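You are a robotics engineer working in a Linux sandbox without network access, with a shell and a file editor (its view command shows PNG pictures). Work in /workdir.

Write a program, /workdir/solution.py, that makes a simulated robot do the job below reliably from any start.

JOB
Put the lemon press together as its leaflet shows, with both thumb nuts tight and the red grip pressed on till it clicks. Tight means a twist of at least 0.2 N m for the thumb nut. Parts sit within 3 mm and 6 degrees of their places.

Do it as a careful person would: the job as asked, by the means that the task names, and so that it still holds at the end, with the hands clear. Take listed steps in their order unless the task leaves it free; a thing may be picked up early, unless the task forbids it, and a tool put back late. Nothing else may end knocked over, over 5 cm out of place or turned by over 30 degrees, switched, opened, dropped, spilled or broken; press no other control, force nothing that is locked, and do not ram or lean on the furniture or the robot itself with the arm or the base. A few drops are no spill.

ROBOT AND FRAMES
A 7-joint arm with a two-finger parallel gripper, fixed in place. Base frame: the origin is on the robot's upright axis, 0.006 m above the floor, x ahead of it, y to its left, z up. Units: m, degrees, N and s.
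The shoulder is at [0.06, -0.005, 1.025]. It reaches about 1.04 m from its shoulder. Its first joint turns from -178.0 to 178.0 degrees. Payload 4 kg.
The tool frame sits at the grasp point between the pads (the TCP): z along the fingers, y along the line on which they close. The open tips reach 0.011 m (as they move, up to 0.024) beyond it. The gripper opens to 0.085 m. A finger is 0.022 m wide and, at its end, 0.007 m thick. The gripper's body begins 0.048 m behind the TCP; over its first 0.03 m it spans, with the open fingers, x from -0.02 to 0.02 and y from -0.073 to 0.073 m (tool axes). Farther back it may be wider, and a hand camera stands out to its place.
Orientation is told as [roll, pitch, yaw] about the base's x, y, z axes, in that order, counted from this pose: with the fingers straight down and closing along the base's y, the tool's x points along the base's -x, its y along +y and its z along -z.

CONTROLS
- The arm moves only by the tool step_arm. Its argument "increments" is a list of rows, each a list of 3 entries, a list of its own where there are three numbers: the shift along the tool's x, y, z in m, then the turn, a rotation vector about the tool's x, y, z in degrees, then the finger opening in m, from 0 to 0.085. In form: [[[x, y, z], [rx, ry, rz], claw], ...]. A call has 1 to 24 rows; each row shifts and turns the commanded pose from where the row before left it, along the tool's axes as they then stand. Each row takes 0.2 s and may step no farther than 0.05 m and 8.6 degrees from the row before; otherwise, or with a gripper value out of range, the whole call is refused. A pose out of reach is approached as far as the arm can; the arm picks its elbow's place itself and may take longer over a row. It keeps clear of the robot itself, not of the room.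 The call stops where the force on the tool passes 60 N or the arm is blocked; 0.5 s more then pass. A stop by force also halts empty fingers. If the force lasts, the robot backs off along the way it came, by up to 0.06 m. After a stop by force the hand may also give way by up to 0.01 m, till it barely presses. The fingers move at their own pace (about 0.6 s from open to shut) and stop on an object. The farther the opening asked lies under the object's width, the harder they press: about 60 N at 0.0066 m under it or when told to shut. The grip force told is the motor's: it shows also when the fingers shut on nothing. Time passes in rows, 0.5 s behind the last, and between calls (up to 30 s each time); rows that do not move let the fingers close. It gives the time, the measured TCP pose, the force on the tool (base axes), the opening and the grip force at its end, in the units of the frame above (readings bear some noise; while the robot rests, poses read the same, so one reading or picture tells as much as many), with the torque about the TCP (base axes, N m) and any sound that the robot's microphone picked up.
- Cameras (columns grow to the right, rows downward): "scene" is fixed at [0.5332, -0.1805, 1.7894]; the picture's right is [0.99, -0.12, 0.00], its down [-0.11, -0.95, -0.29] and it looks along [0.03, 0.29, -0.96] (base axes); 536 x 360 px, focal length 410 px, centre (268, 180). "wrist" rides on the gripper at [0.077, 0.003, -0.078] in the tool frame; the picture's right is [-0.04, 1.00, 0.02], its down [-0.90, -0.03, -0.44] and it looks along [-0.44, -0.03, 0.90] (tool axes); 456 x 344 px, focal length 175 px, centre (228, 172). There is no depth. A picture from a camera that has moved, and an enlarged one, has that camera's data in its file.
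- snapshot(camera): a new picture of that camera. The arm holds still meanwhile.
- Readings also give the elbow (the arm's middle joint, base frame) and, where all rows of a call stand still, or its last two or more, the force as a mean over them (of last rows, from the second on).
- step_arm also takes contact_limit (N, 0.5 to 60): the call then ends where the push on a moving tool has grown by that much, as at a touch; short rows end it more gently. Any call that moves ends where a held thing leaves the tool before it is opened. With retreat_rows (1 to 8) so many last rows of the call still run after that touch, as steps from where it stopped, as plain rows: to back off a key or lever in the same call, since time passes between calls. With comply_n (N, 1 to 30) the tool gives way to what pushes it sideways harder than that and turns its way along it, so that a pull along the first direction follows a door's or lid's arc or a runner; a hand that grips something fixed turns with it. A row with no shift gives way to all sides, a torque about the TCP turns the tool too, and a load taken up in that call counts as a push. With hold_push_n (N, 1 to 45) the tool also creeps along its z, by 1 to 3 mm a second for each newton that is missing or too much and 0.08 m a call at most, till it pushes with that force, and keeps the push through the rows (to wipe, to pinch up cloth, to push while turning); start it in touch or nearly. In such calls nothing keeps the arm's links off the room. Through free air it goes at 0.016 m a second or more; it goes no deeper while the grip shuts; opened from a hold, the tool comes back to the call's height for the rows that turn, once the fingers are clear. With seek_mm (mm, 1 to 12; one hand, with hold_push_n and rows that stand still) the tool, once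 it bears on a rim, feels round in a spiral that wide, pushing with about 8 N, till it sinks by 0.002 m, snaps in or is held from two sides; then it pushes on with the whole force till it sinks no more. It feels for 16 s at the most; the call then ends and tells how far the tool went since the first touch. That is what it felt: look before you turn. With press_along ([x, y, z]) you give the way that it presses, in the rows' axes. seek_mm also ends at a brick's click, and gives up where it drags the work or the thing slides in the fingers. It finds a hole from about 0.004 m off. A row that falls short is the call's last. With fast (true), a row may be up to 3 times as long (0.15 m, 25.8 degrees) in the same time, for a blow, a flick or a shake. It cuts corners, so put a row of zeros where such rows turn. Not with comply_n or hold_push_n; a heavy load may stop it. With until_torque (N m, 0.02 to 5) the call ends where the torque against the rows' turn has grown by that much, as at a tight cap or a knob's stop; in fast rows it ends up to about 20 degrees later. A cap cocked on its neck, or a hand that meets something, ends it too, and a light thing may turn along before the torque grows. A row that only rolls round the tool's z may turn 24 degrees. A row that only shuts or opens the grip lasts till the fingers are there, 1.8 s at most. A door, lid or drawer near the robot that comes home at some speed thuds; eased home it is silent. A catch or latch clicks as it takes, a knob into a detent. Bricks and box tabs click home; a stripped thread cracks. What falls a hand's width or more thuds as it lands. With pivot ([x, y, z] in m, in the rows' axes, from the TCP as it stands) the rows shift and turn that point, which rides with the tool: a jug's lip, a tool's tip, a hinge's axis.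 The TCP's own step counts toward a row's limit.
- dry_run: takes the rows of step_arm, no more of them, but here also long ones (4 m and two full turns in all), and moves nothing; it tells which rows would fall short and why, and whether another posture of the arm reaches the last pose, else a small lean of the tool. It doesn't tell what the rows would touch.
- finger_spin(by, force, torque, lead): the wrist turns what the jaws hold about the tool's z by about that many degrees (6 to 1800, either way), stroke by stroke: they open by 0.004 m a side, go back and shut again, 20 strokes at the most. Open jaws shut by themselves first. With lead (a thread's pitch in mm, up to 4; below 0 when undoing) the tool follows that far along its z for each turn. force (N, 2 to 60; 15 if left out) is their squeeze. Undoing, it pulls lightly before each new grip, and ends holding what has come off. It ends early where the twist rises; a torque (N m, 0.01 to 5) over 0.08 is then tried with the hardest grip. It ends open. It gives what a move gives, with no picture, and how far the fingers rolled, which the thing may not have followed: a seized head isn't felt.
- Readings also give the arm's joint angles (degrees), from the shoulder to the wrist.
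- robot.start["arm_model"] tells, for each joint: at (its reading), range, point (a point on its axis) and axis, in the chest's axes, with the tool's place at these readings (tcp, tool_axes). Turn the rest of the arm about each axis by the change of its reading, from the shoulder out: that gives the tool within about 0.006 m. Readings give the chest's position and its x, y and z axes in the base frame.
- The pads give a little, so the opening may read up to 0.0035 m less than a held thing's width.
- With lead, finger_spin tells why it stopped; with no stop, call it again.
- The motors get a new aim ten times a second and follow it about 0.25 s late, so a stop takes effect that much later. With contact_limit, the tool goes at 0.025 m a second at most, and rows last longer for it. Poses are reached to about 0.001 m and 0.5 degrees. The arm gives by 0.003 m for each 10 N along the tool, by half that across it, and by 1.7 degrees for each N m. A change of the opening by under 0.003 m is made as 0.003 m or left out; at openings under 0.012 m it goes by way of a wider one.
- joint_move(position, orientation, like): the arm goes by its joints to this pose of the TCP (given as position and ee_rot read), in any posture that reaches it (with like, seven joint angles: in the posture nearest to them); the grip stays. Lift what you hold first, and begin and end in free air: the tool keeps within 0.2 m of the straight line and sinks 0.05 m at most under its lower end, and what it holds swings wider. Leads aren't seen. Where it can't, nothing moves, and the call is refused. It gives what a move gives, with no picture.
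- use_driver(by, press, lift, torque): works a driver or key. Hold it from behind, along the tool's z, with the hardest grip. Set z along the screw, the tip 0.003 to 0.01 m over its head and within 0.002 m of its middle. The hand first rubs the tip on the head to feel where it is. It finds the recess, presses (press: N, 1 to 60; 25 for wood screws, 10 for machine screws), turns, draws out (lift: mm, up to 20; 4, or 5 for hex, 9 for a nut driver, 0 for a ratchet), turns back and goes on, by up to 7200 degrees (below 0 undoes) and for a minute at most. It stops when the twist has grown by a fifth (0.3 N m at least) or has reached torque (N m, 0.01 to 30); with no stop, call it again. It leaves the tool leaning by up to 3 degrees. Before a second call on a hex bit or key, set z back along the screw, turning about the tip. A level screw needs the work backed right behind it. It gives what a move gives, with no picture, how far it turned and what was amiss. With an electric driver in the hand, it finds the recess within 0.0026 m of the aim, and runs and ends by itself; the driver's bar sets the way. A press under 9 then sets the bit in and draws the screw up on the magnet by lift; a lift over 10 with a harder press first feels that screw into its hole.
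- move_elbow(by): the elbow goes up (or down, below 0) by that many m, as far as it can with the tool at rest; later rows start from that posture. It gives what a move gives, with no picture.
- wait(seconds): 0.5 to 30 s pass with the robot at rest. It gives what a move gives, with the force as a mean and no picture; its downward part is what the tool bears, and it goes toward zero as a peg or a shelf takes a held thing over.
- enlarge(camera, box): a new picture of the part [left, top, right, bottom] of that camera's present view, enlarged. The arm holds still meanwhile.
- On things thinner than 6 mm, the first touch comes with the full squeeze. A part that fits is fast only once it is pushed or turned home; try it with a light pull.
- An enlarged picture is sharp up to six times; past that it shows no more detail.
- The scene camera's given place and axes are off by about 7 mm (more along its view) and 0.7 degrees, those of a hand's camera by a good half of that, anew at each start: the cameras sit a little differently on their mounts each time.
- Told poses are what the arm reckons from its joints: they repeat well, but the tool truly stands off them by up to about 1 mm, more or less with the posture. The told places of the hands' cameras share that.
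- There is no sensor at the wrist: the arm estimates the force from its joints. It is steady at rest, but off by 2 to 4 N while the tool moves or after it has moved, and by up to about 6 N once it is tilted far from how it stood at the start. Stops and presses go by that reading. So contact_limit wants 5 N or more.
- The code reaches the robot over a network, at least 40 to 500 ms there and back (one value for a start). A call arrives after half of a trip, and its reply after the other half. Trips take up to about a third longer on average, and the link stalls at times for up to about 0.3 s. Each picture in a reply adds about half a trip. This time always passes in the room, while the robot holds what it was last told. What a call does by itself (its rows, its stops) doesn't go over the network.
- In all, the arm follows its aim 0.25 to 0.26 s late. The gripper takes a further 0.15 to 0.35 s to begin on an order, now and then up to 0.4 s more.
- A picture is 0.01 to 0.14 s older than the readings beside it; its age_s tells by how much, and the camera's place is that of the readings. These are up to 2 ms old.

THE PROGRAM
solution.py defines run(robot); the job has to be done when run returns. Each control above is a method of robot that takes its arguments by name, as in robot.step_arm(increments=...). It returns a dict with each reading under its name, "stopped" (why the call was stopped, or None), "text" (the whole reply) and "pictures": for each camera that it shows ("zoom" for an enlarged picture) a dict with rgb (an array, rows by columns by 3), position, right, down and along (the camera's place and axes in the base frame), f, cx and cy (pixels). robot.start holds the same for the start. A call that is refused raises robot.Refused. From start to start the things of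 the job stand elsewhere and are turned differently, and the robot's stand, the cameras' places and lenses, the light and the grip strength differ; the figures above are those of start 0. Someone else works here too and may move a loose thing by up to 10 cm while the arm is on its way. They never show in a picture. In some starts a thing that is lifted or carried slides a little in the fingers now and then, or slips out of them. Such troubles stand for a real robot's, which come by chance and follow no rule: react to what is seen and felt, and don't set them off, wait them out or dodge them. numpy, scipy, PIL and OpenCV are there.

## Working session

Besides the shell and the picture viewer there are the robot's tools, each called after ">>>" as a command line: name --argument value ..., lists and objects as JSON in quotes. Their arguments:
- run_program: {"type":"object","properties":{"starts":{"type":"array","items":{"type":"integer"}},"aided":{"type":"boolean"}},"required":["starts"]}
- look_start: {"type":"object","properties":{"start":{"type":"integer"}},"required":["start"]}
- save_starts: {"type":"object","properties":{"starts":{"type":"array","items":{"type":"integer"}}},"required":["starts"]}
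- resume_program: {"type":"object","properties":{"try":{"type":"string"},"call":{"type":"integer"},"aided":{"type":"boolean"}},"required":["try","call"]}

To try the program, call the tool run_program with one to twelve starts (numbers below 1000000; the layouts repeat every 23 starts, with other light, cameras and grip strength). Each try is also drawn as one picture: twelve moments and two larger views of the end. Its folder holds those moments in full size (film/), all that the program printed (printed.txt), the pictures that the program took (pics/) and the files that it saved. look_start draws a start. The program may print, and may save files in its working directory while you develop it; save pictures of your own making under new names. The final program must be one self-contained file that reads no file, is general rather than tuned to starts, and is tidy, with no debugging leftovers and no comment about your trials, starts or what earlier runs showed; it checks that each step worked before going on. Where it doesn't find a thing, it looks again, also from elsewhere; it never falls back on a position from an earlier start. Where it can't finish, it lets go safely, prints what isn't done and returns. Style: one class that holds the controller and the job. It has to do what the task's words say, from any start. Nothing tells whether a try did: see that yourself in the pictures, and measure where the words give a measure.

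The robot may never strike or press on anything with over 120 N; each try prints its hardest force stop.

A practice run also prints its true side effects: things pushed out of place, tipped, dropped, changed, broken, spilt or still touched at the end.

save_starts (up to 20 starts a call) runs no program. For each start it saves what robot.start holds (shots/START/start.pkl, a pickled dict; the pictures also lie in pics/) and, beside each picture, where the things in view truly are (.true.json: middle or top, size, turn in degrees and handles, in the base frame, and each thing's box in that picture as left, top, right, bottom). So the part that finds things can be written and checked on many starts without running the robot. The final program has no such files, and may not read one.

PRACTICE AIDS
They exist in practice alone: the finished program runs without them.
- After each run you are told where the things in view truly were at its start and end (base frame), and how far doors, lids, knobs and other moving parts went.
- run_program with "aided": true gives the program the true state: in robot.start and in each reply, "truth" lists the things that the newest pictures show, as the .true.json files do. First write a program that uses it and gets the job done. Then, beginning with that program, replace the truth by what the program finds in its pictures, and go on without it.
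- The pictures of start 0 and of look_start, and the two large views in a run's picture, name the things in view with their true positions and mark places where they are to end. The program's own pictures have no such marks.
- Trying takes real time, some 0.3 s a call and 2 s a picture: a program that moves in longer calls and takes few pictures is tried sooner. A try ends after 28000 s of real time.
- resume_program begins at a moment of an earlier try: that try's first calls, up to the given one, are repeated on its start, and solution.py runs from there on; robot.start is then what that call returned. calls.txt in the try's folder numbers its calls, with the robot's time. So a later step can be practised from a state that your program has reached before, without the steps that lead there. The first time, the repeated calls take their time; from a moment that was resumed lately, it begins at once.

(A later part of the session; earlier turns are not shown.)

```bash
cd /workdir && cat src/60_work.py
```

```text
    # ------------------------------------------------------------ planning

    def seat_of(self, step):
        offset = np.array([step.x, 0, step.foot]) * self.base.scale
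        return self.base.pose @ frame(offset)

    def free_spot(self):
        """A level place in easy reach, as far as may be from all things."""
        places, edges = self.spots[:, :2], self.spots[:, 2]
        room = cKDTree(self.obstacles()[:, :2]).query(places)[0]
        reach = np.linalg.norm(places - SHOULDER[:2], axis=1)
        cost = (20 * np.maximum(edges - 0.3, 0) + 20 * np.exp(-room / 0.04)
                + 100 * np.maximum(abs(reach - 0.5) - 0.14, 0))
        return frame(np.r_[places[cost.argmin()], self.table])

    def lift_over(self, seat):
        """How far above a seat a part is when it is clear of the press."""
        skin = np.vstack([skin_of(thing) for thing in self.press()]) - seat[:3, 3]
        near = (apart(seat, self.base.pose) < 0.03) | (np.hypot(*skin.T[:2]) < 0.03)
        return skin[near, 2].max(initial=self.table + PEG - seat[2, 3]) + 0.01

    def placing(self, part, grasp, seat, points, tilts=None):
        """The cheapest way to bring a part so held to a seat: its cost, the
        part's pose in the seat's frame, and the height of its release. Tilts
        are given where the seat is a spot of the table."""
        period, lift = KINDS[part.name].period, self.lift_over(seat)
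        openings = (width_of(part), min(width_of(part) + RELEASE, OPEN))
        hinge = grasp[:3, 0 if hold_of(part).endwise else 1]
        best = (np.inf, None, 0)
        for tilt in tilts or [0]:
            axes = spin(hinge * np.radians(tilt))
            tilted = resting(altered(part, pose=frame(axes=axes)), 0).pose
            for yaw in range(0, 360, 180 if period == 180 else 15):
                twist = frame(axes=turn("z", yaw)) @ (tilted if tilt else frame())
                pose = seat @ twist @ grasp
                if not (in_reach(pose) and in_reach(shifted(pose, UP * lift))):
                    continue
                for drop in (0, 10) if tilts else hold_of(part).drops:
                    cost = 1.5 * np.sqrt(drop) + 0.2 * abs(tilt) + tilt ** 2 / 200
                    if cost < best[0]:
                        cost += self.unease(shifted(pose, UP * drop * MM),
                                            openings, points)
                        if cost < best[0]:
                            best = (cost, twist, drop * MM)
        return best

    def ways_to_take(self, part, pitches, points):
        """All grasps that the part's place allows."""
        width, skin = width_of(part), skin_of(part)
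        floor = min(skin[:, 2].min(), self.table + BOARD + 2 * MM) + 1.5 * MM
        poses = [part.pose]
        if part.name in REVERSIBLE and lean(part.pose) > 60:
            poses.append(swung(part, spin(np.pi * part.pose[:3, 0])).pose)
        for pose, pitch in itertools.product(poses, pitches):
            headings = np.arange(0, 360, 15) + bearing(pose[2].round(3))
            if KINDS[part.name].period == 180:      # an arm, or the boss's facets
                headings = (0, 180) if hold_of(part).out else np.arange(5.6, 360, 11.25)
            for heading in headings:
                tool = pose @ grasp_of(part, heading, pitch)
                sunk = max(floor - lowest(tool, finger_boxes(width)), 0)
                tool = shifted(tool, UP * sunk)
                if (sunk > 9 * MM or not in_reach(tool)
                        or not in_reach(shifted(tool, UP * 0.05))):
                    continue
                for slack, price in ((16 * MM, 2 * len(self.balked)), (8 * MM, 3)):
                    opening = min(width + slack, OPEN)
                    cost = price + self.unease(tool, (width, opening), points)
                    hand = np.vstack([BODY_BOXES, finger_boxes(opening)])
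                    if cost == np.inf or clearances(tool, hand, skin).min() < 2.5 * MM:
                        continue
                    yield SimpleNamespace(
                        part=part, pose=pose, grasp=inv(pose) @ tool,
                        pitch=pitch, opening=opening,
                        cost=(cost + 0.5 * sunk / MM + 20 * abs(tool[2, 1])
                              + 0.005 * angle_between(tool, self.aim)))
                    if cost < 3:
                        break

    def best_way(self, parts, seat, aside):
        """The grasp that best suits both a part's place and a seat, or None."""
        best, least = None, np.inf
        for part in parts:
            points, tried = self.obstacles(but=part), set()
            pitches = (range(-180, 180, 10) if aside and not hold_of(part).endwise
                       else hold_of(part).pitches)
            ways = self.ways_to_take(part, pitches, points)
            tilts = resting_tilts(part) if aside else None
            for way in sorted(ways, key=lambda way: way.cost):
                fresh = way.pitch not in tried or KINDS[part.name].period == 180
                if fresh and way.cost < least:
                    tried.add(way.pitch)
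                    way.cost += self.placing(part, way.grasp, seat, points, tilts)[0]
                    if way.cost < least:
                        best, least = altered(way, aside=aside), way.cost
        return best

    def change_hold(self, part):
        """Has a fallen part be taken by its next hold; tells whether it has one."""
        fallen = (part.pose[2, 3] < self.table + BOARD if KINDS[part.name].period == 180
                  else abs(lean(part.pose) - 90) < 30)
        last, part.hold = part.hold, int(fallen) * (part.hold + 1) % len(HOLDS[part.name])
        return part.hold != last

    def choose(self, parts, step):
        """How to take one of the parts: for its seat if that can be done, else
        to put it down nearer, or else to take away what is in its way."""
        ready = [part for part in parts if part.name == step.name and not part.hold
                 and (lean(part.pose) < 8 or part.name in REVERSIBLE)]
        direct = self.best_way(ready, self.seat_of(step), False)
        if direct and (direct.cost < 17 or direct.part.aside or self.balked):
            return direct
        spot = self.free_spot()
        way = self.best_way(parts, spot, True)
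        if direct and not (way and way.cost + 10 < direct.cost):
            return direct
        near = [other for other in self.loose
                if any(apart(other.pose, part.pose) < 0.11 for part in parts)]
        for _ in HOLDS[parts[0].name][1:]:
            way = way or self.best_way(filter(self.change_hold, parts), spot, True)
        way = way or self.best_way(near, spot, True)
        if not way:
            self.lose(parts[0])
            raise RuntimeError("the hand can't get at it")
        return way

    # -------------------------------------------------------------- taking

    def confirm_loose(self, part, found):
        """Takes over a loose part's new fit, or counts the part as strayed."""
        if found.support < SEEN:
            self.lose(part)
            raise RuntimeError("it is not where it was seen")
        part.pose = found.pose

    def inspect(self, way):
        """Measures a loose part from close by."""
        views = []
        for side in (-1, 1):
            pose = way.pose @ way.grasp @ frame((0, side * 0.04, 0))
            self.travel(self.clear(shifted(pose, UP * 0.08)))
            views.append(self.view(skin_of(way.part)))
        self.confirm_loose(way.part,
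                           attitude_of(way.part, views, self.neighbours(way.part)))

    def sight_loose(self, part):
        freedom = leeway(1.5, 0.7, 0, 2 * bool(KINDS[part.name].period))
        self.confirm_loose(part, fit(part, [self.view(skin_of(part))], freedom,
                                     3 * MM, self.neighbours(part)))

    def depth_round(self, part, tool):
        """How far the fingers reach down past the top of a part."""
        return skin_of(part)[:, 2].max() - lowest(tool, finger_boxes(self.claw))

    def take(self, way):
        part = way.part
        part.pose, self.claw = way.pose, way.opening
        rise = self.depth_round(part, part.pose @ way.grasp) + 0.012
        self.travel(shifted(part.pose @ way.grasp, UP * rise))
        self.sight_loose(part)
        pose = part.pose @ way.grasp
        self.settle(shifted(pose, UP * rise), 0.8 * MM)
        short = self.descend(self.tool[2, 3] - pose[2, 3], 4 * MM, 7)
        down = short < 4.5 * MM
        if down:
            if short > 1.5 * MM:    # a finger stands on a board
                self.move(shifted(self.aim, UP * 1.5 * MM))
            self.sight_loose(part)
            self.set_claw(width_of(part) - hold_of(part).squeeze)
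        if not (down and self.gripping
                and abs(self.opening + MM - width_of(part)) < 3.5 * MM):
            self.set_claw(way.opening)
            self.balked.append(pose)
            self.change_hold(part)
            raise RuntimeError("the fingers did not get round it")
        self.forget(part)
        self.held = altered(part, pose=inv(self.tool) @ part.pose,
                            aside=way.aside, tilts=resting_tilts(part))
        self.held.pose[1, 3] -= to_world(self.held, UP * hold_of(part).height)[1]
        self.sounds, self.looks[part.name] = "", []
        self.lift()
        self.sight_held()

    def lift(self):
        """Draws the held part up off its pegs, unless it sticks."""
        start, force = self.aim, self.reply["contact_force"][2]
        for height in (0.012, 0.04):
            self.move(shifted(start, UP * height), 0.01)
            if force - self.reply["contact_force"][2] > 10:
                self.move(start, 3 * MM)
                self.strayed = self.release()
                raise RuntimeError("it is stuck")

    def fetch(self, step):
        self.search(step.name)
        parts = [part for part in self.loose if part.name == step.name]
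        require(parts, "it is nowhere to be seen")
        way = self.choose(parts, step)
        self.claw = way.opening
        self.inspect(way)
        self.take(self.choose([way.part], step))

    def sight_held(self):
        """Measures how the part sits in the fingers, where it may have slid."""
        part, = self.in_hand()
        period, skin = KINDS[part.name].period, skin_of(part)
        views = [altered(self.view(np.vstack([skin, skin - UP * 6 * MM])), load=[])]
        pinch = to_world(part, UP * hold_of(part).height)
        freedom = leeway(1, 0.5, 0.6, 3 * bool(period),
                         pivot=pinch - part.pose[:3, 3])
        found = fit(part, views, freedom, 3 * MM)
        axis = UP if period else self.tool[:3, 1]
        for angle in (0, -20, 20) if period == 60 else (0, -7, 7):
            guess = swung(part, spin(axis * np.radians(angle)), pinch)
            slid = best_fit([altered(guess, pose=shifted(guess.pose, -UP * slide * MM))
                             for slide in range(-3, 13, 3)], views, 3 * freedom)
            if (slid.support > found.support + 0.1
                    and slid.evidence > 1.15 * found.evidence):
                found = slid
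        if found.support < SEEN:
            self.held.aside = True
            raise RuntimeError("it sits askew in the fingers")
        self.held.pose = inv(self.tool) @ found.pose

    # ------------------------------------------------------------- placing

    def tool_for(self, pose, above=0.0):
        """The tool's pose that brings the held part to, or above, this pose."""
        return shifted(pose, UP * above) @ inv(self.held.pose)

    def foot(self):
        return self.in_hand()[0].pose[2, 3]

    def release(self):
        """Opens the fingers and draws them off the part."""
        part, = self.in_hand()
        self.held = None
        self.set_claw(width_of(part) + RELEASE)
        self.draw_off(part)
        return part

    def draw_off(self, part):
        rise = self.depth_round(part, self.tool) + 0.012
        self.move(shifted(self.aim, UP * rise), 0.008)

    def set_aside(self):
        """Sets the held part down on a free spot of the table."""
        spot = self.free_spot()
        near = np.linalg.norm(self.spots[:, :2] - spot[:2, 3], axis=1) < 0.025
        self.spots[near, 2] += 0.5
        cost, twist, _ = self.placing(self.held, inv(self.held.pose), spot,
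                                      self.obstacles(), self.held.tilts)
        require(cost < np.inf, "there is no room to set it down")
        self.travel(self.tool_for(spot @ twist, 2 * PEG))
        require(self.descend(PEG, 5 * MM, 9) < 3 * MM, "the spot is not free")
        room = lowest(self.tool, BODY_BOXES) - self.table - 3 * MM
        self.descend(min(PEG + 12 * MM, room), 2 * MM, 6)
        require(skin_of(*self.in_hand())[:, 2].min() > self.table - 10 * MM,
                "nothing bears it")
        part = self.release()
        if lean(part.pose) < 8:
            self.loose.append(part)
        else:
            self.strayed = part

    def vantage(self, hover, side, marks):
        """A pose to one side of hover from which the marks show well."""
        def merit(pose):
            seen = in_sight(self.view_from(pose), marks)
            return seen.mean() - 2 * np.linalg.norm((pose - hover)[:3, 3])

        ahead = turn("z", posture(hover)[1])
        return max((self.clear(shifted(hover, ahead @ [-back, side * 0.045, 0]))
                    for back in (0, 0.03, 0.06, 0.09, 0.12, 0.16)), key=merit)

    def guides_of(self, step):
        """What guides a step's part, each with the points to be looked at."""
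        guides = [thing for thing in self.press() if thing.name in step.guides] or [
            altered(self.base, solid=ROD_TIP,
                    pose=self.base.pose @ frame((x * self.base.scale, 0, 0)))
            for x in ([step.x] if step.x else [-ROD_X * MM, ROD_X * MM])]
        for guide in guides:
            skin = guide.solid.skin[:, :3]
            skin = skin[np.hypot(*skin.T[:2]) < 0.04]
            yield guide, to_world(guide, skin[skin[:, 2] > skin[:, 2].max() - 0.025])

    def sight_seat(self, step, hover):
        """Measures the press from two sides; gives the seat's pose."""
        whole, close = [], []
        marks = [points for _, points in self.guides_of(step)]
        for side in (-1, 1):
            self.travel(self.vantage(hover, side, np.vstack(marks)))
            whole.append(self.view(skin_of(self.base)))
            close += [self.view(points) for points in marks]
        base = fit(self.base, whole + close, leeway(2, 0.5, 0, 2), 4 * MM,
                   self.seated)
        self.confirm_press(base)
        self.shift_press(base.pose)
        places = []
        for guide, _ in self.guides_of(step):
            others = [thing for thing in self.seated if thing is not guide]
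            found = fit(guide, close, leeway(1.5, 0.7), 3 * MM, others)
            places.append((found if found.support > 0.8 * SEEN else guide).pose[:3, 3])
        seat = self.seat_of(step)
        seat[:2, 3] = np.mean(places, 0)[:2]
        if KINDS[step.name].period == 180:
            seat[:3, :3] = turn("z", bearing(places[1] - places[0]))
        return seat

    def insert(self, step, seat, drop):
        """Lowers the held part into its seat, feeling round where it is stopped."""
        entry, caught, home = to_world(
            self.base, np.outer([step.entry, step.caught, step.foot], UP))[:, 2]
        end = home + (drop or -1.5 * MM)
        require(self.descend(self.foot() - entry - 6 * MM, 5 * MM, 9) < 3 * MM,
                "something is in the way to its seat")
        for miss, offset in enumerate(FEELING):
            if miss:
                self.move(shifted(self.aim, UP * 5 * MM), 3 * MM)
            if self.foot() > entry:
                self.sight_held()
            above = self.tool_for(shifted(seat, offset), self.foot() - home)
            self.settle(above, 0.45 * MM if self.foot() > entry else 3 * MM)
            first = max(min(self.foot(), entry) - 0.012, end)
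            if self.descend(self.foot() - first, 1.5 * MM, 7) < 1.5 * MM:
                self.descend(self.foot() - end - 0.012, 5 * MM, 12)
                self.descend(self.foot() - end, 1.5 * MM, 8)
            if self.foot() < caught:
                return
        self.held.aside = True
        raise RuntimeError("it does not go into its seat")

    def put(self, step):
        seat = self.seat_of(step)
        lift = self.lift_over(seat)
        cost, twist, drop = self.placing(self.held, inv(self.held.pose), seat,
                                         self.obstacles())
        if cost == np.inf:
            self.held.aside = True
            raise RuntimeError("so held, it can't be brought to its seat")
        seat = self.sight_seat(step, self.tool_for(seat @ twist, lift)) @ twist
        self.sight_held()
        self.travel(self.tool_for(seat, lift))
        self.confirm_press(fit(self.base, [self.view(skin_of(self.base))],
                               leeway(1.5, 0.5, 0, 1), 3 * MM, self.seated))
        self.insert(step, seat, drop)
        if step.name == "thumb nut":
            self.twists = []
            self.turn_nut(180, 7.6, NUT_TIGHT)      # onto the first thread
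        self.strayed = self.release()

    def check_seat(self, step):
        """Counts the part that was let go over its seat as seated, if it is."""
        part, seat = self.strayed, self.seat_of(step)
        yaw = bearing(part.pose[:, 0]) - bearing(seat[:, 0])
        yaw *= KINDS[part.name].period != 180
        home = altered(part, pose=seat @ frame(axes=turn("z", yaw)))
        slant, heading = posture(self.aim)
        slant *= 0.7 / max(np.linalg.norm(slant), 0.7)      # the camera looks down
        hover = self.clear(frame(self.aim[:3, 3], spin(slant) @ hand_axes(heading)))
        views = []
        for side in (-1, 1):
            self.travel(self.vantage(hover, side, skin_of(home)))
            views.append(self.view(skin_of(home)))
        found = measure(home, views, self.press())
        elsewhere = measure(part, views, self.press())
        if elsewhere.support > found.support + 0.05:
            found = elsewhere
        if found.support < SEEN:
            self.search(part.name)
            self.strayed = part if self.missing(part.name) else None
            raise RuntimeError("it does not show in its seat")
        self.strayed = None
        off = middle_of(found) - middle_of(home)
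        spare = step.caught - step.foot if step.name in FASTENED else 0
        if np.hypot(*off[:2]) > 5 * MM or off[2] > spare + 3 * MM or lean(found.pose) > 6:
            self.loose.append(found)
            raise RuntimeError("it does not sit right")
        self.seated.append(found)

    # ----------------------------------------------------------- fastening

    def turn_nut(self, by, pace, twist):
        """Turns the gripped nut on, as far as the wrist allows; tells whether
        it resists by that twist more than it did while it ran free."""
        self.roll(np.clip(self.wrist + WRIST_SWING, 1, by), pace, THREAD_LEAD,
                  until_torque=twist + 0.08)
        self.twists.append(self.reply["torque"][2])
        return ("torque" in self.stopped
                or self.twists[-1] > np.median(self.twists[:20]) + twist)

    def over_nut(self, nut):
        return frame(nut.pose[:3, 3]) @ grasp_of(nut, posture(self.aim)[1], 0)

    def sight_nut(self, nut):
        """Measures the press, which a nut may have turned, and then the nut."""
        pivot = nut.pose[:3, 3]
        base = best_fit(
            [swung(self.base, turn("z", -angle), pivot) for angle in range(0, 17, 4)],
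            [self.view(skin_of(self.base))],
            leeway(0.7, 0, 0, 2, pivot=pivot - self.base.pose[:3, 3]),
            others=self.seated)
        if base.support < SEEN:
            self.set_claw(width_of(nut) + NUT_SLACK)
            self.draw_off(nut)
            self.find_press()
        self.shift_press(base.pose)
        views = [self.view(skin_of(nut))]
        found = best_fit(yawed(nut), views, leeway(1, 2, 0, 8), 5 * MM)
        if found.support > SEEN:
            nut.pose = found.pose
        elif not self.gripping:
            self.strayed = self.seated.pop()
            raise RuntimeError("it does not show on its rod")

    def regrip(self, nut):
        """Takes a nut by two of its flats, with the wrist rolled back."""
        self.set_claw(width_of(nut) + NUT_SLACK)
        room = WRIST_SWING - self.wrist
        askew = (posture(self.aim)[1] + room - bearing(nut.pose[:, 0])) % 60
        self.roll(askew - room)
        self.sight_nut(nut)
        self.settle(self.over_nut(nut), 0.7 * MM)
        self.set_claw(width_of(nut) - hold_of(nut).squeeze)

    def tighten(self, nut):
        """Bears down on a nut, so that the base stands firmer, and turns it by
        degrees. It is tight if it twice resists enough or takes the press along."""
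        if self.wrist + WRIST_SWING < 70:
            self.regrip(nut)
        self.move(shifted(self.aim, -UP * 8 * MM), 2 * MM)
        stand, signs = self.base.pose, 0
        for _ in range(12):
            signs += self.turn_nut(5, 2, NUT_TIGHT)
            self.sight_nut(nut)
            signs += 2 * (angle_between(stand, self.base.pose) > 2.5)
            if signs >= 2:
                break
        self.move(at_height(self.aim, self.tool[2, 3]), 2 * MM)
        self.set_claw(width_of(nut) + NUT_SLACK)
        return signs >= 2

    def screw_down(self, nut, seat):
        """Runs a started nut down its rod, the last turn in small portions, and
        tightens it."""
        self.claw = width_of(nut) + NUT_SLACK
        self.travel(shifted(self.over_nut(nut), UP * 0.025))
        require(self.descend(0.025, 4 * MM, 7) < 3 * MM,
                "the fingers did not get round it")
        for _ in range(MOST_PORTIONS):
            if not self.gripping or self.wrist + WRIST_SWING < PORTION:
                self.regrip(nut)
            stand, gap = self.base.pose, nut.pose[2, 3] - seat[2, 3]
            by = np.clip(360 * (gap - 1.3 * MM) / THREAD_LEAD, PORTION, 180)
            resists = self.turn_nut(by, 7.6, NUT_SEATED)
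            self.sight_nut(nut)
            if (resists and gap < 3 * MM or angle_between(stand, self.base.pose) > 2
                    ) and self.tighten(nut):
                break
        else:
            self.set_claw(width_of(nut) + NUT_SLACK)
            raise TimeoutError("a thumb nut does not come tight")
        self.draw_off(nut)
        if gap > 3 * MM:
            raise TimeoutError("a thumb nut jams on its rod")

    def press_home(self, grip):
        """Pushes on the seated grip with the shut fingers until it clicks."""
        top = to_world(grip, UP * KINDS[grip.name].height)
        above = frame(top + UP * (tip_reach(0) + 0.012),
                      hand_axes(posture(self.aim)[1]))
        for force in (25, 45, 45):
            if "snap" in self.sounds or "click" in self.sounds:
                return
            self.travel(above)
            self.set_claw(0)
            self.settle(above, 0.8 * MM)
            self.descend(0.018, 1.5 * MM, 6)
            self.follow([self.aim] * 12, hold_push_n=force)
            self.move(shifted(above, UP * 0.04), 0.008)
            self.aim = self.tool
        if not ("snap" in self.sounds or "click" in self.sounds):
            raise TimeoutError("the grip does not click")

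    # ------------------------------------------------------- the whole job

    def advance(self, step):
        """Does the next thing that a step needs; tells whether it is done."""
        if len(self.seated) > STEPS.index(step):
            if step.name == "thumb nut":
                self.screw_down(self.seated[-1], self.seat_of(step))
            if step.name == "palm grip":
                self.press_home(self.seated[-1])
            return True
        if self.held and self.held.aside:
            self.set_aside()
        elif self.held:
            self.put(step)
        elif (self.strayed and self.strayed.name == step.name
              and apart(self.strayed.pose, self.seat_of(step)) < 0.02):
            self.check_seat(step)
        else:
            self.fetch(step)
        return False

    def carry_out(self, step):
        self.balked = []
        for _ in range(MOST_ACTIONS):
            try:
                if self.advance(step):
                    return
            except (RuntimeError, self.robot.Refused) as setback:
                print(f"{step.name}: {setback}")
                if not self.held:
                    self.rise()
        raise TimeoutError(f"the {step.name} could not be fitted")

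    def let_down(self):
        """Lowers the held part onto whatever is under it, and lets it go."""
        self.descend(self.foot() - self.table + 0.01, 4 * MM, 7)
        self.strayed = self.release()

    def retreat(self):
        self.rise()
        self.claw = OPEN
        self.travel(self.clear(polar_pose(
            bearing(wrist_of(self.aim)), 0.4, WORK_HEIGHTS[1] + 0.1, 0, 0)))

    def withdraw(self):
        """Sets down what the hand still holds and takes it clear of the press."""
        for action in (self.set_aside, self.let_down, self.retreat):
            if bool(self.held) != (action == self.retreat):
                with contextlib.suppress(RuntimeError, TimeoutError,
                                         self.robot.Refused):
                    action()

    def work(self):
        steps = list(STEPS)
        try:
            self.survey()
            while steps:
                self.carry_out(steps[0])
                steps.pop(0)
            print("The lemon press is assembled.")
        except (RuntimeError, TimeoutError, self.robot.Refused) as reason:
            print(f"Stopped, as {reason}. Not done:",
                  ", ".join(step.name for step in steps))
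        self.withdraw()
```

```bash
cd /workdir && cat /tmp/v7.py; python3 /tmp/v7.py 036_165,121,136,137,300,304 ; cat src/20_vision.py
```

```text
exec(open('/workdir/tools/common.py').read())
ims=[]
for a in sys.argv[1:]:
    run,*idx=a.split(','); L=loadlog(run)
    for i in idx: ims.append(label(draw([],logview(L[int(i)]),.7),f'{run} {i} '+L[int(i)]['tag']))
    del L
mosaic(ims,4)
# ---------------------------------------------------------------- pictures

def project(view, points):
    """Pixel places and depths of points of the base frame."""
    local = (points - view.eye) @ view.axes.T
    depth = np.maximum(local[..., 2:], 1e-3)
    return view.f * local[..., :2] / depth + view.centre, depth[..., 0]


def ray_of(view, pixels):
    flat = (pixels - view.centre) / view.f
    return unit(np.c_[flat, np.ones(len(flat))] @ view.axes)


def in_picture(view, pixels, border=2):
    size = np.array(view.rgb.shape[1::-1])
    return ((pixels > border) & (pixels < size - 1 - border)).all(-1)


def sample(image, pixels):
    """Values of an image at a two-dimensional array of pixel places."""
    return cv2.remap(image, pixels.astype(np.float32), None, cv2.INTER_LINEAR)


def camera_pose(picture):
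    return frame(picture["position"],
                 np.c_[picture["right"], picture["down"], picture["along"]])


def carried(view, tool):
    """A view's camera as it would stand with the tool at this pose."""
    change = tool @ inv(view.tool)
    return altered(view, eye=apply(change, view.eye), tool=tool,
                   axes=view.axes @ change[:3, :3].T)


def make_view(picture, mount):
    """A picture with its camera's data, corrected by the error of the mount.

    Its contrast holds the products xx, xy and yy of the colour gradient, in
    units of the picture's own grain.
    """
    axes = camera_pose(picture)[:3, :3].T
    rgb = np.ascontiguousarray(picture["rgb"], np.uint8)
    tone = cv2.GaussianBlur(rgb.astype(np.float32), (0, 0), 0.8)
    light = 32 * (cv2.GaussianBlur(tone, (0, 0), 6) + 30)
    dx, dy = (cv2.Scharr(tone, -1, *way) / light for way in ((1, 0), (0, 1)))
    contrast = np.dstack([(a * b).sum(2)
                          for a, b in ((dx, dx), (dx, dy), (dy, dy))])
    grain = np.percentile((contrast[..., 0] + contrast[..., 2])[::3, ::3], 35)
    return SimpleNamespace(
        rgb=rgb, white=np.percentile(tone[::4, ::4].max(2), 90) + 1,
        contrast=contrast / np.float32(max(grain, 1e-5)),
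        eye=picture["position"] + mount[3:] @ axes,
        axes=spin(mount[:3]) @ axes, f=picture["f"],
        centre=np.array([picture["cx"], picture["cy"]]) - 0.5,
        tool=picture["tool"], opening=picture["opening"], load=picture["load"])


def in_sight(view, points, others=()):
    """Which points are in the picture, and not behind the hand or others."""
    seen = in_picture(view, project(view, points)[0])
    to_tool = inv(view.tool)
    start, eye = apply(to_tool, points)[:, None], apply(to_tool, view.eye)
    boxes = np.vstack([finger_boxes(view.opening), BODY_BOXES[:2]])
    near, far = ((boxes[:, side] + grow - start) / (eye - start + 1e-12)
                 for side, grow in ((0, -0.6 * MM), (1, 0.6 * MM)))
    enter, leave = np.minimum(near, far).max(2), np.maximum(near, far).min(2)
    seen &= ~((enter < leave) & (leave > 0)).any(1)
    lifted = points + unit(view.eye - points) * 1.5 * MM
    for other in [*others, *view.load]:
        if seen.any():
            seen[seen] = ~other.solid.hides(to_local(other, lifted[seen]),
                                            to_local(other, view.eye))
    return seen


def lines_of(thing, eye):
    """A thing's edges as an eye sees them, in the base frame. Those that are
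    faint while it stands and mirrors the table show well when it lies."""
    points, along, weight = edges_seen(thing.solid, to_local(thing, eye))
    return (to_world(thing, points), along @ thing.pose[:3, :3].T,
            weight ** (1 if lean(thing.pose) < 60 else 0.2))


def edge_matches(thing, view, reach, others):
    """The model's visible edge points and the picture's edges near each."""
    points, along, weight = lines_of(thing, view.eye)
    seen = in_sight(view, points, others)
    if seen.sum() < 8:
        return None
    points, along, weight = points[seen], along[seen], weight[seen]
    pixels, depth = project(view, points)
    size = depth / view.f
    ahead = (project(view, points + along * 0.1 * MM)[0] - pixels) / (0.1 * MM)
    weight = weight * np.clip(np.linalg.norm(ahead, axis=1) * size, 0.05, 1)
    ahead = unit(ahead)
    normal = ahead[:, ::-1] * [1, -1]
    span = int(np.clip(reach / np.median(size), 4, 60))
    steps = np.arange(-span - 1, span + 2)
    places = pixels[:, None] + steps[:, None] * normal[:, None]
    xx, xy, yy = np.mean([sample(view.contrast, places + d * ahead[:, None])
                          for d in (-1.5, 0, 1.5)], axis=0).transpose(2, 0, 1)
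    nx, ny = normal.T[:, :, None]
    across = np.maximum(nx * nx * xx + 2 * nx * ny * xy + ny * ny * yy, 0)
    quality = across / (across + 8) * (across / (xx + yy + 1e-6)) ** 6
    slope = np.sqrt(across)
    left, middle, right = slope[:, :-2], slope[:, 1:-1], slope[:, 2:]
    strongest = cv2.dilate(middle, np.ones((1, 7), np.uint8)) + 1e-6
    quality = (quality[:, 1:-1] * (middle >= left) * (middle > right)
               * np.minimum(1, 2.5 * middle / strongest) ** 2)
    offset = steps[1:-1] + np.clip(
        0.5 * (left - right) / (left - 2 * middle + right - 1e-9), -0.5, 0.5)
    best = np.argsort(-quality, axis=1)[:, :8]
    plane = np.c_[normal, -(normal * (pixels - view.centre)).sum(1) / view.f]
    gradient = plane @ view.axes
    arm = points - thing.pose[:3, 3]
    return SimpleNamespace(
        offset=np.take_along_axis(offset, best, 1) * size[:, None],
        quality=np.take_along_axis(quality, best, 1), size=size, weight=weight,
        pixels=pixels, normal=normal,
        jacobian=np.c_[gradient, np.cross(arm, gradient),
                       (arm * gradient).sum(1)])


def fit(thing, views, freedom, reach=4 * MM, others=()):
    """The thing moved so that its edges lie on those of the pictures.

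    Each row of freedom is one likely error of the given pose: a shift, a turn
    about the thing's origin and a change of size. The result's support is the
    share of its visible edges that the pictures show, weakest that share in
    the worst direction, evidence their amount, and odds that amount less what
    the other edges tell against it.
    """
    thing = altered(thing, support=0.0, weakest=0.0, evidence=0.0, odds=0.0)
    outline = skin_of(thing)[::7]
    views = [v for v in views if in_picture(v, project(v, outline)[0]).any()]
    gone = np.zeros(len(freedom))
    for blur in (reach / 2, reach / 4, reach / 10, 0):
        found = [edge_matches(thing, view, 2.5 * blur + 0.8 * MM, others)
                 for view in views]
        found = [match for match in found if match]
        if not found:
            return thing
        offset, quality, size, weight, jacobian = (
            np.concatenate([getattr(match, name) for match in found])
            for name in ("offset", "quality", "size", "weight", "jacobian"))
        jacobian = jacobian @ freedom.T
        sharp = np.hypot(0.6 * size, thing.rough)
        step = np.zeros(len(freedom))
        for shrink in np.linspace(1, 0.5, 7):
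            sigma = np.hypot(sharp, blur * shrink)
            miss = (offset - (jacobian @ step)[:, None]) / sigma[:, None]
            vote = quality * np.exp(-0.5 * miss ** 2)
            total = vote.sum(1) + 1e-9
            aim = (vote * offset).sum(1) / total
            trust = 0.1 * weight * total / (total + 0.25) / sigma ** 2
            stiffness = (jacobian.T * trust) @ jacobian + np.eye(len(step))
            step = np.linalg.solve(stiffness, jacobian.T @ (trust * aim) - gone)
        gone += step
        change = step @ freedom
        thing.pose = frame(thing.pose[:3, 3] + change[:3],
                           spin(change[3:6]) @ thing.pose[:3, :3])
        thing.scale *= 1 + change[6]
    thing.evidence = weight @ vote.max(1)
    thing.support = thing.evidence / weight.sum()
    thing.odds = thing.evidence - 0.45 * weight.sum()
    ways = np.concatenate([match.jacobian[:, :3] for match in found])
    shown, expected = ((ways.T * weight * share) @ ways + least * np.eye(3)
                       for share, least in ((vote.max(1), 0.1), (1, 0.2)))
    thing.weakest = eigvalsh(shown, expected)[0]
    return thing


def leeway(shift, rise, tilt=0.0, yaw=0.0, size=0.0, pivot=(0, 0, 0)):
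    """Freedom for a fit: mm sideways and up, degrees about a pivot, size."""
    spread = np.r_[np.array([shift, shift, rise]) * MM,
                   np.radians([tilt, tilt, yaw]), size]
    freedom = np.diag(spread)[spread > 0]
    freedom[:, :3] += np.cross(pivot, freedom[:, 3:6])
    return freedom
```

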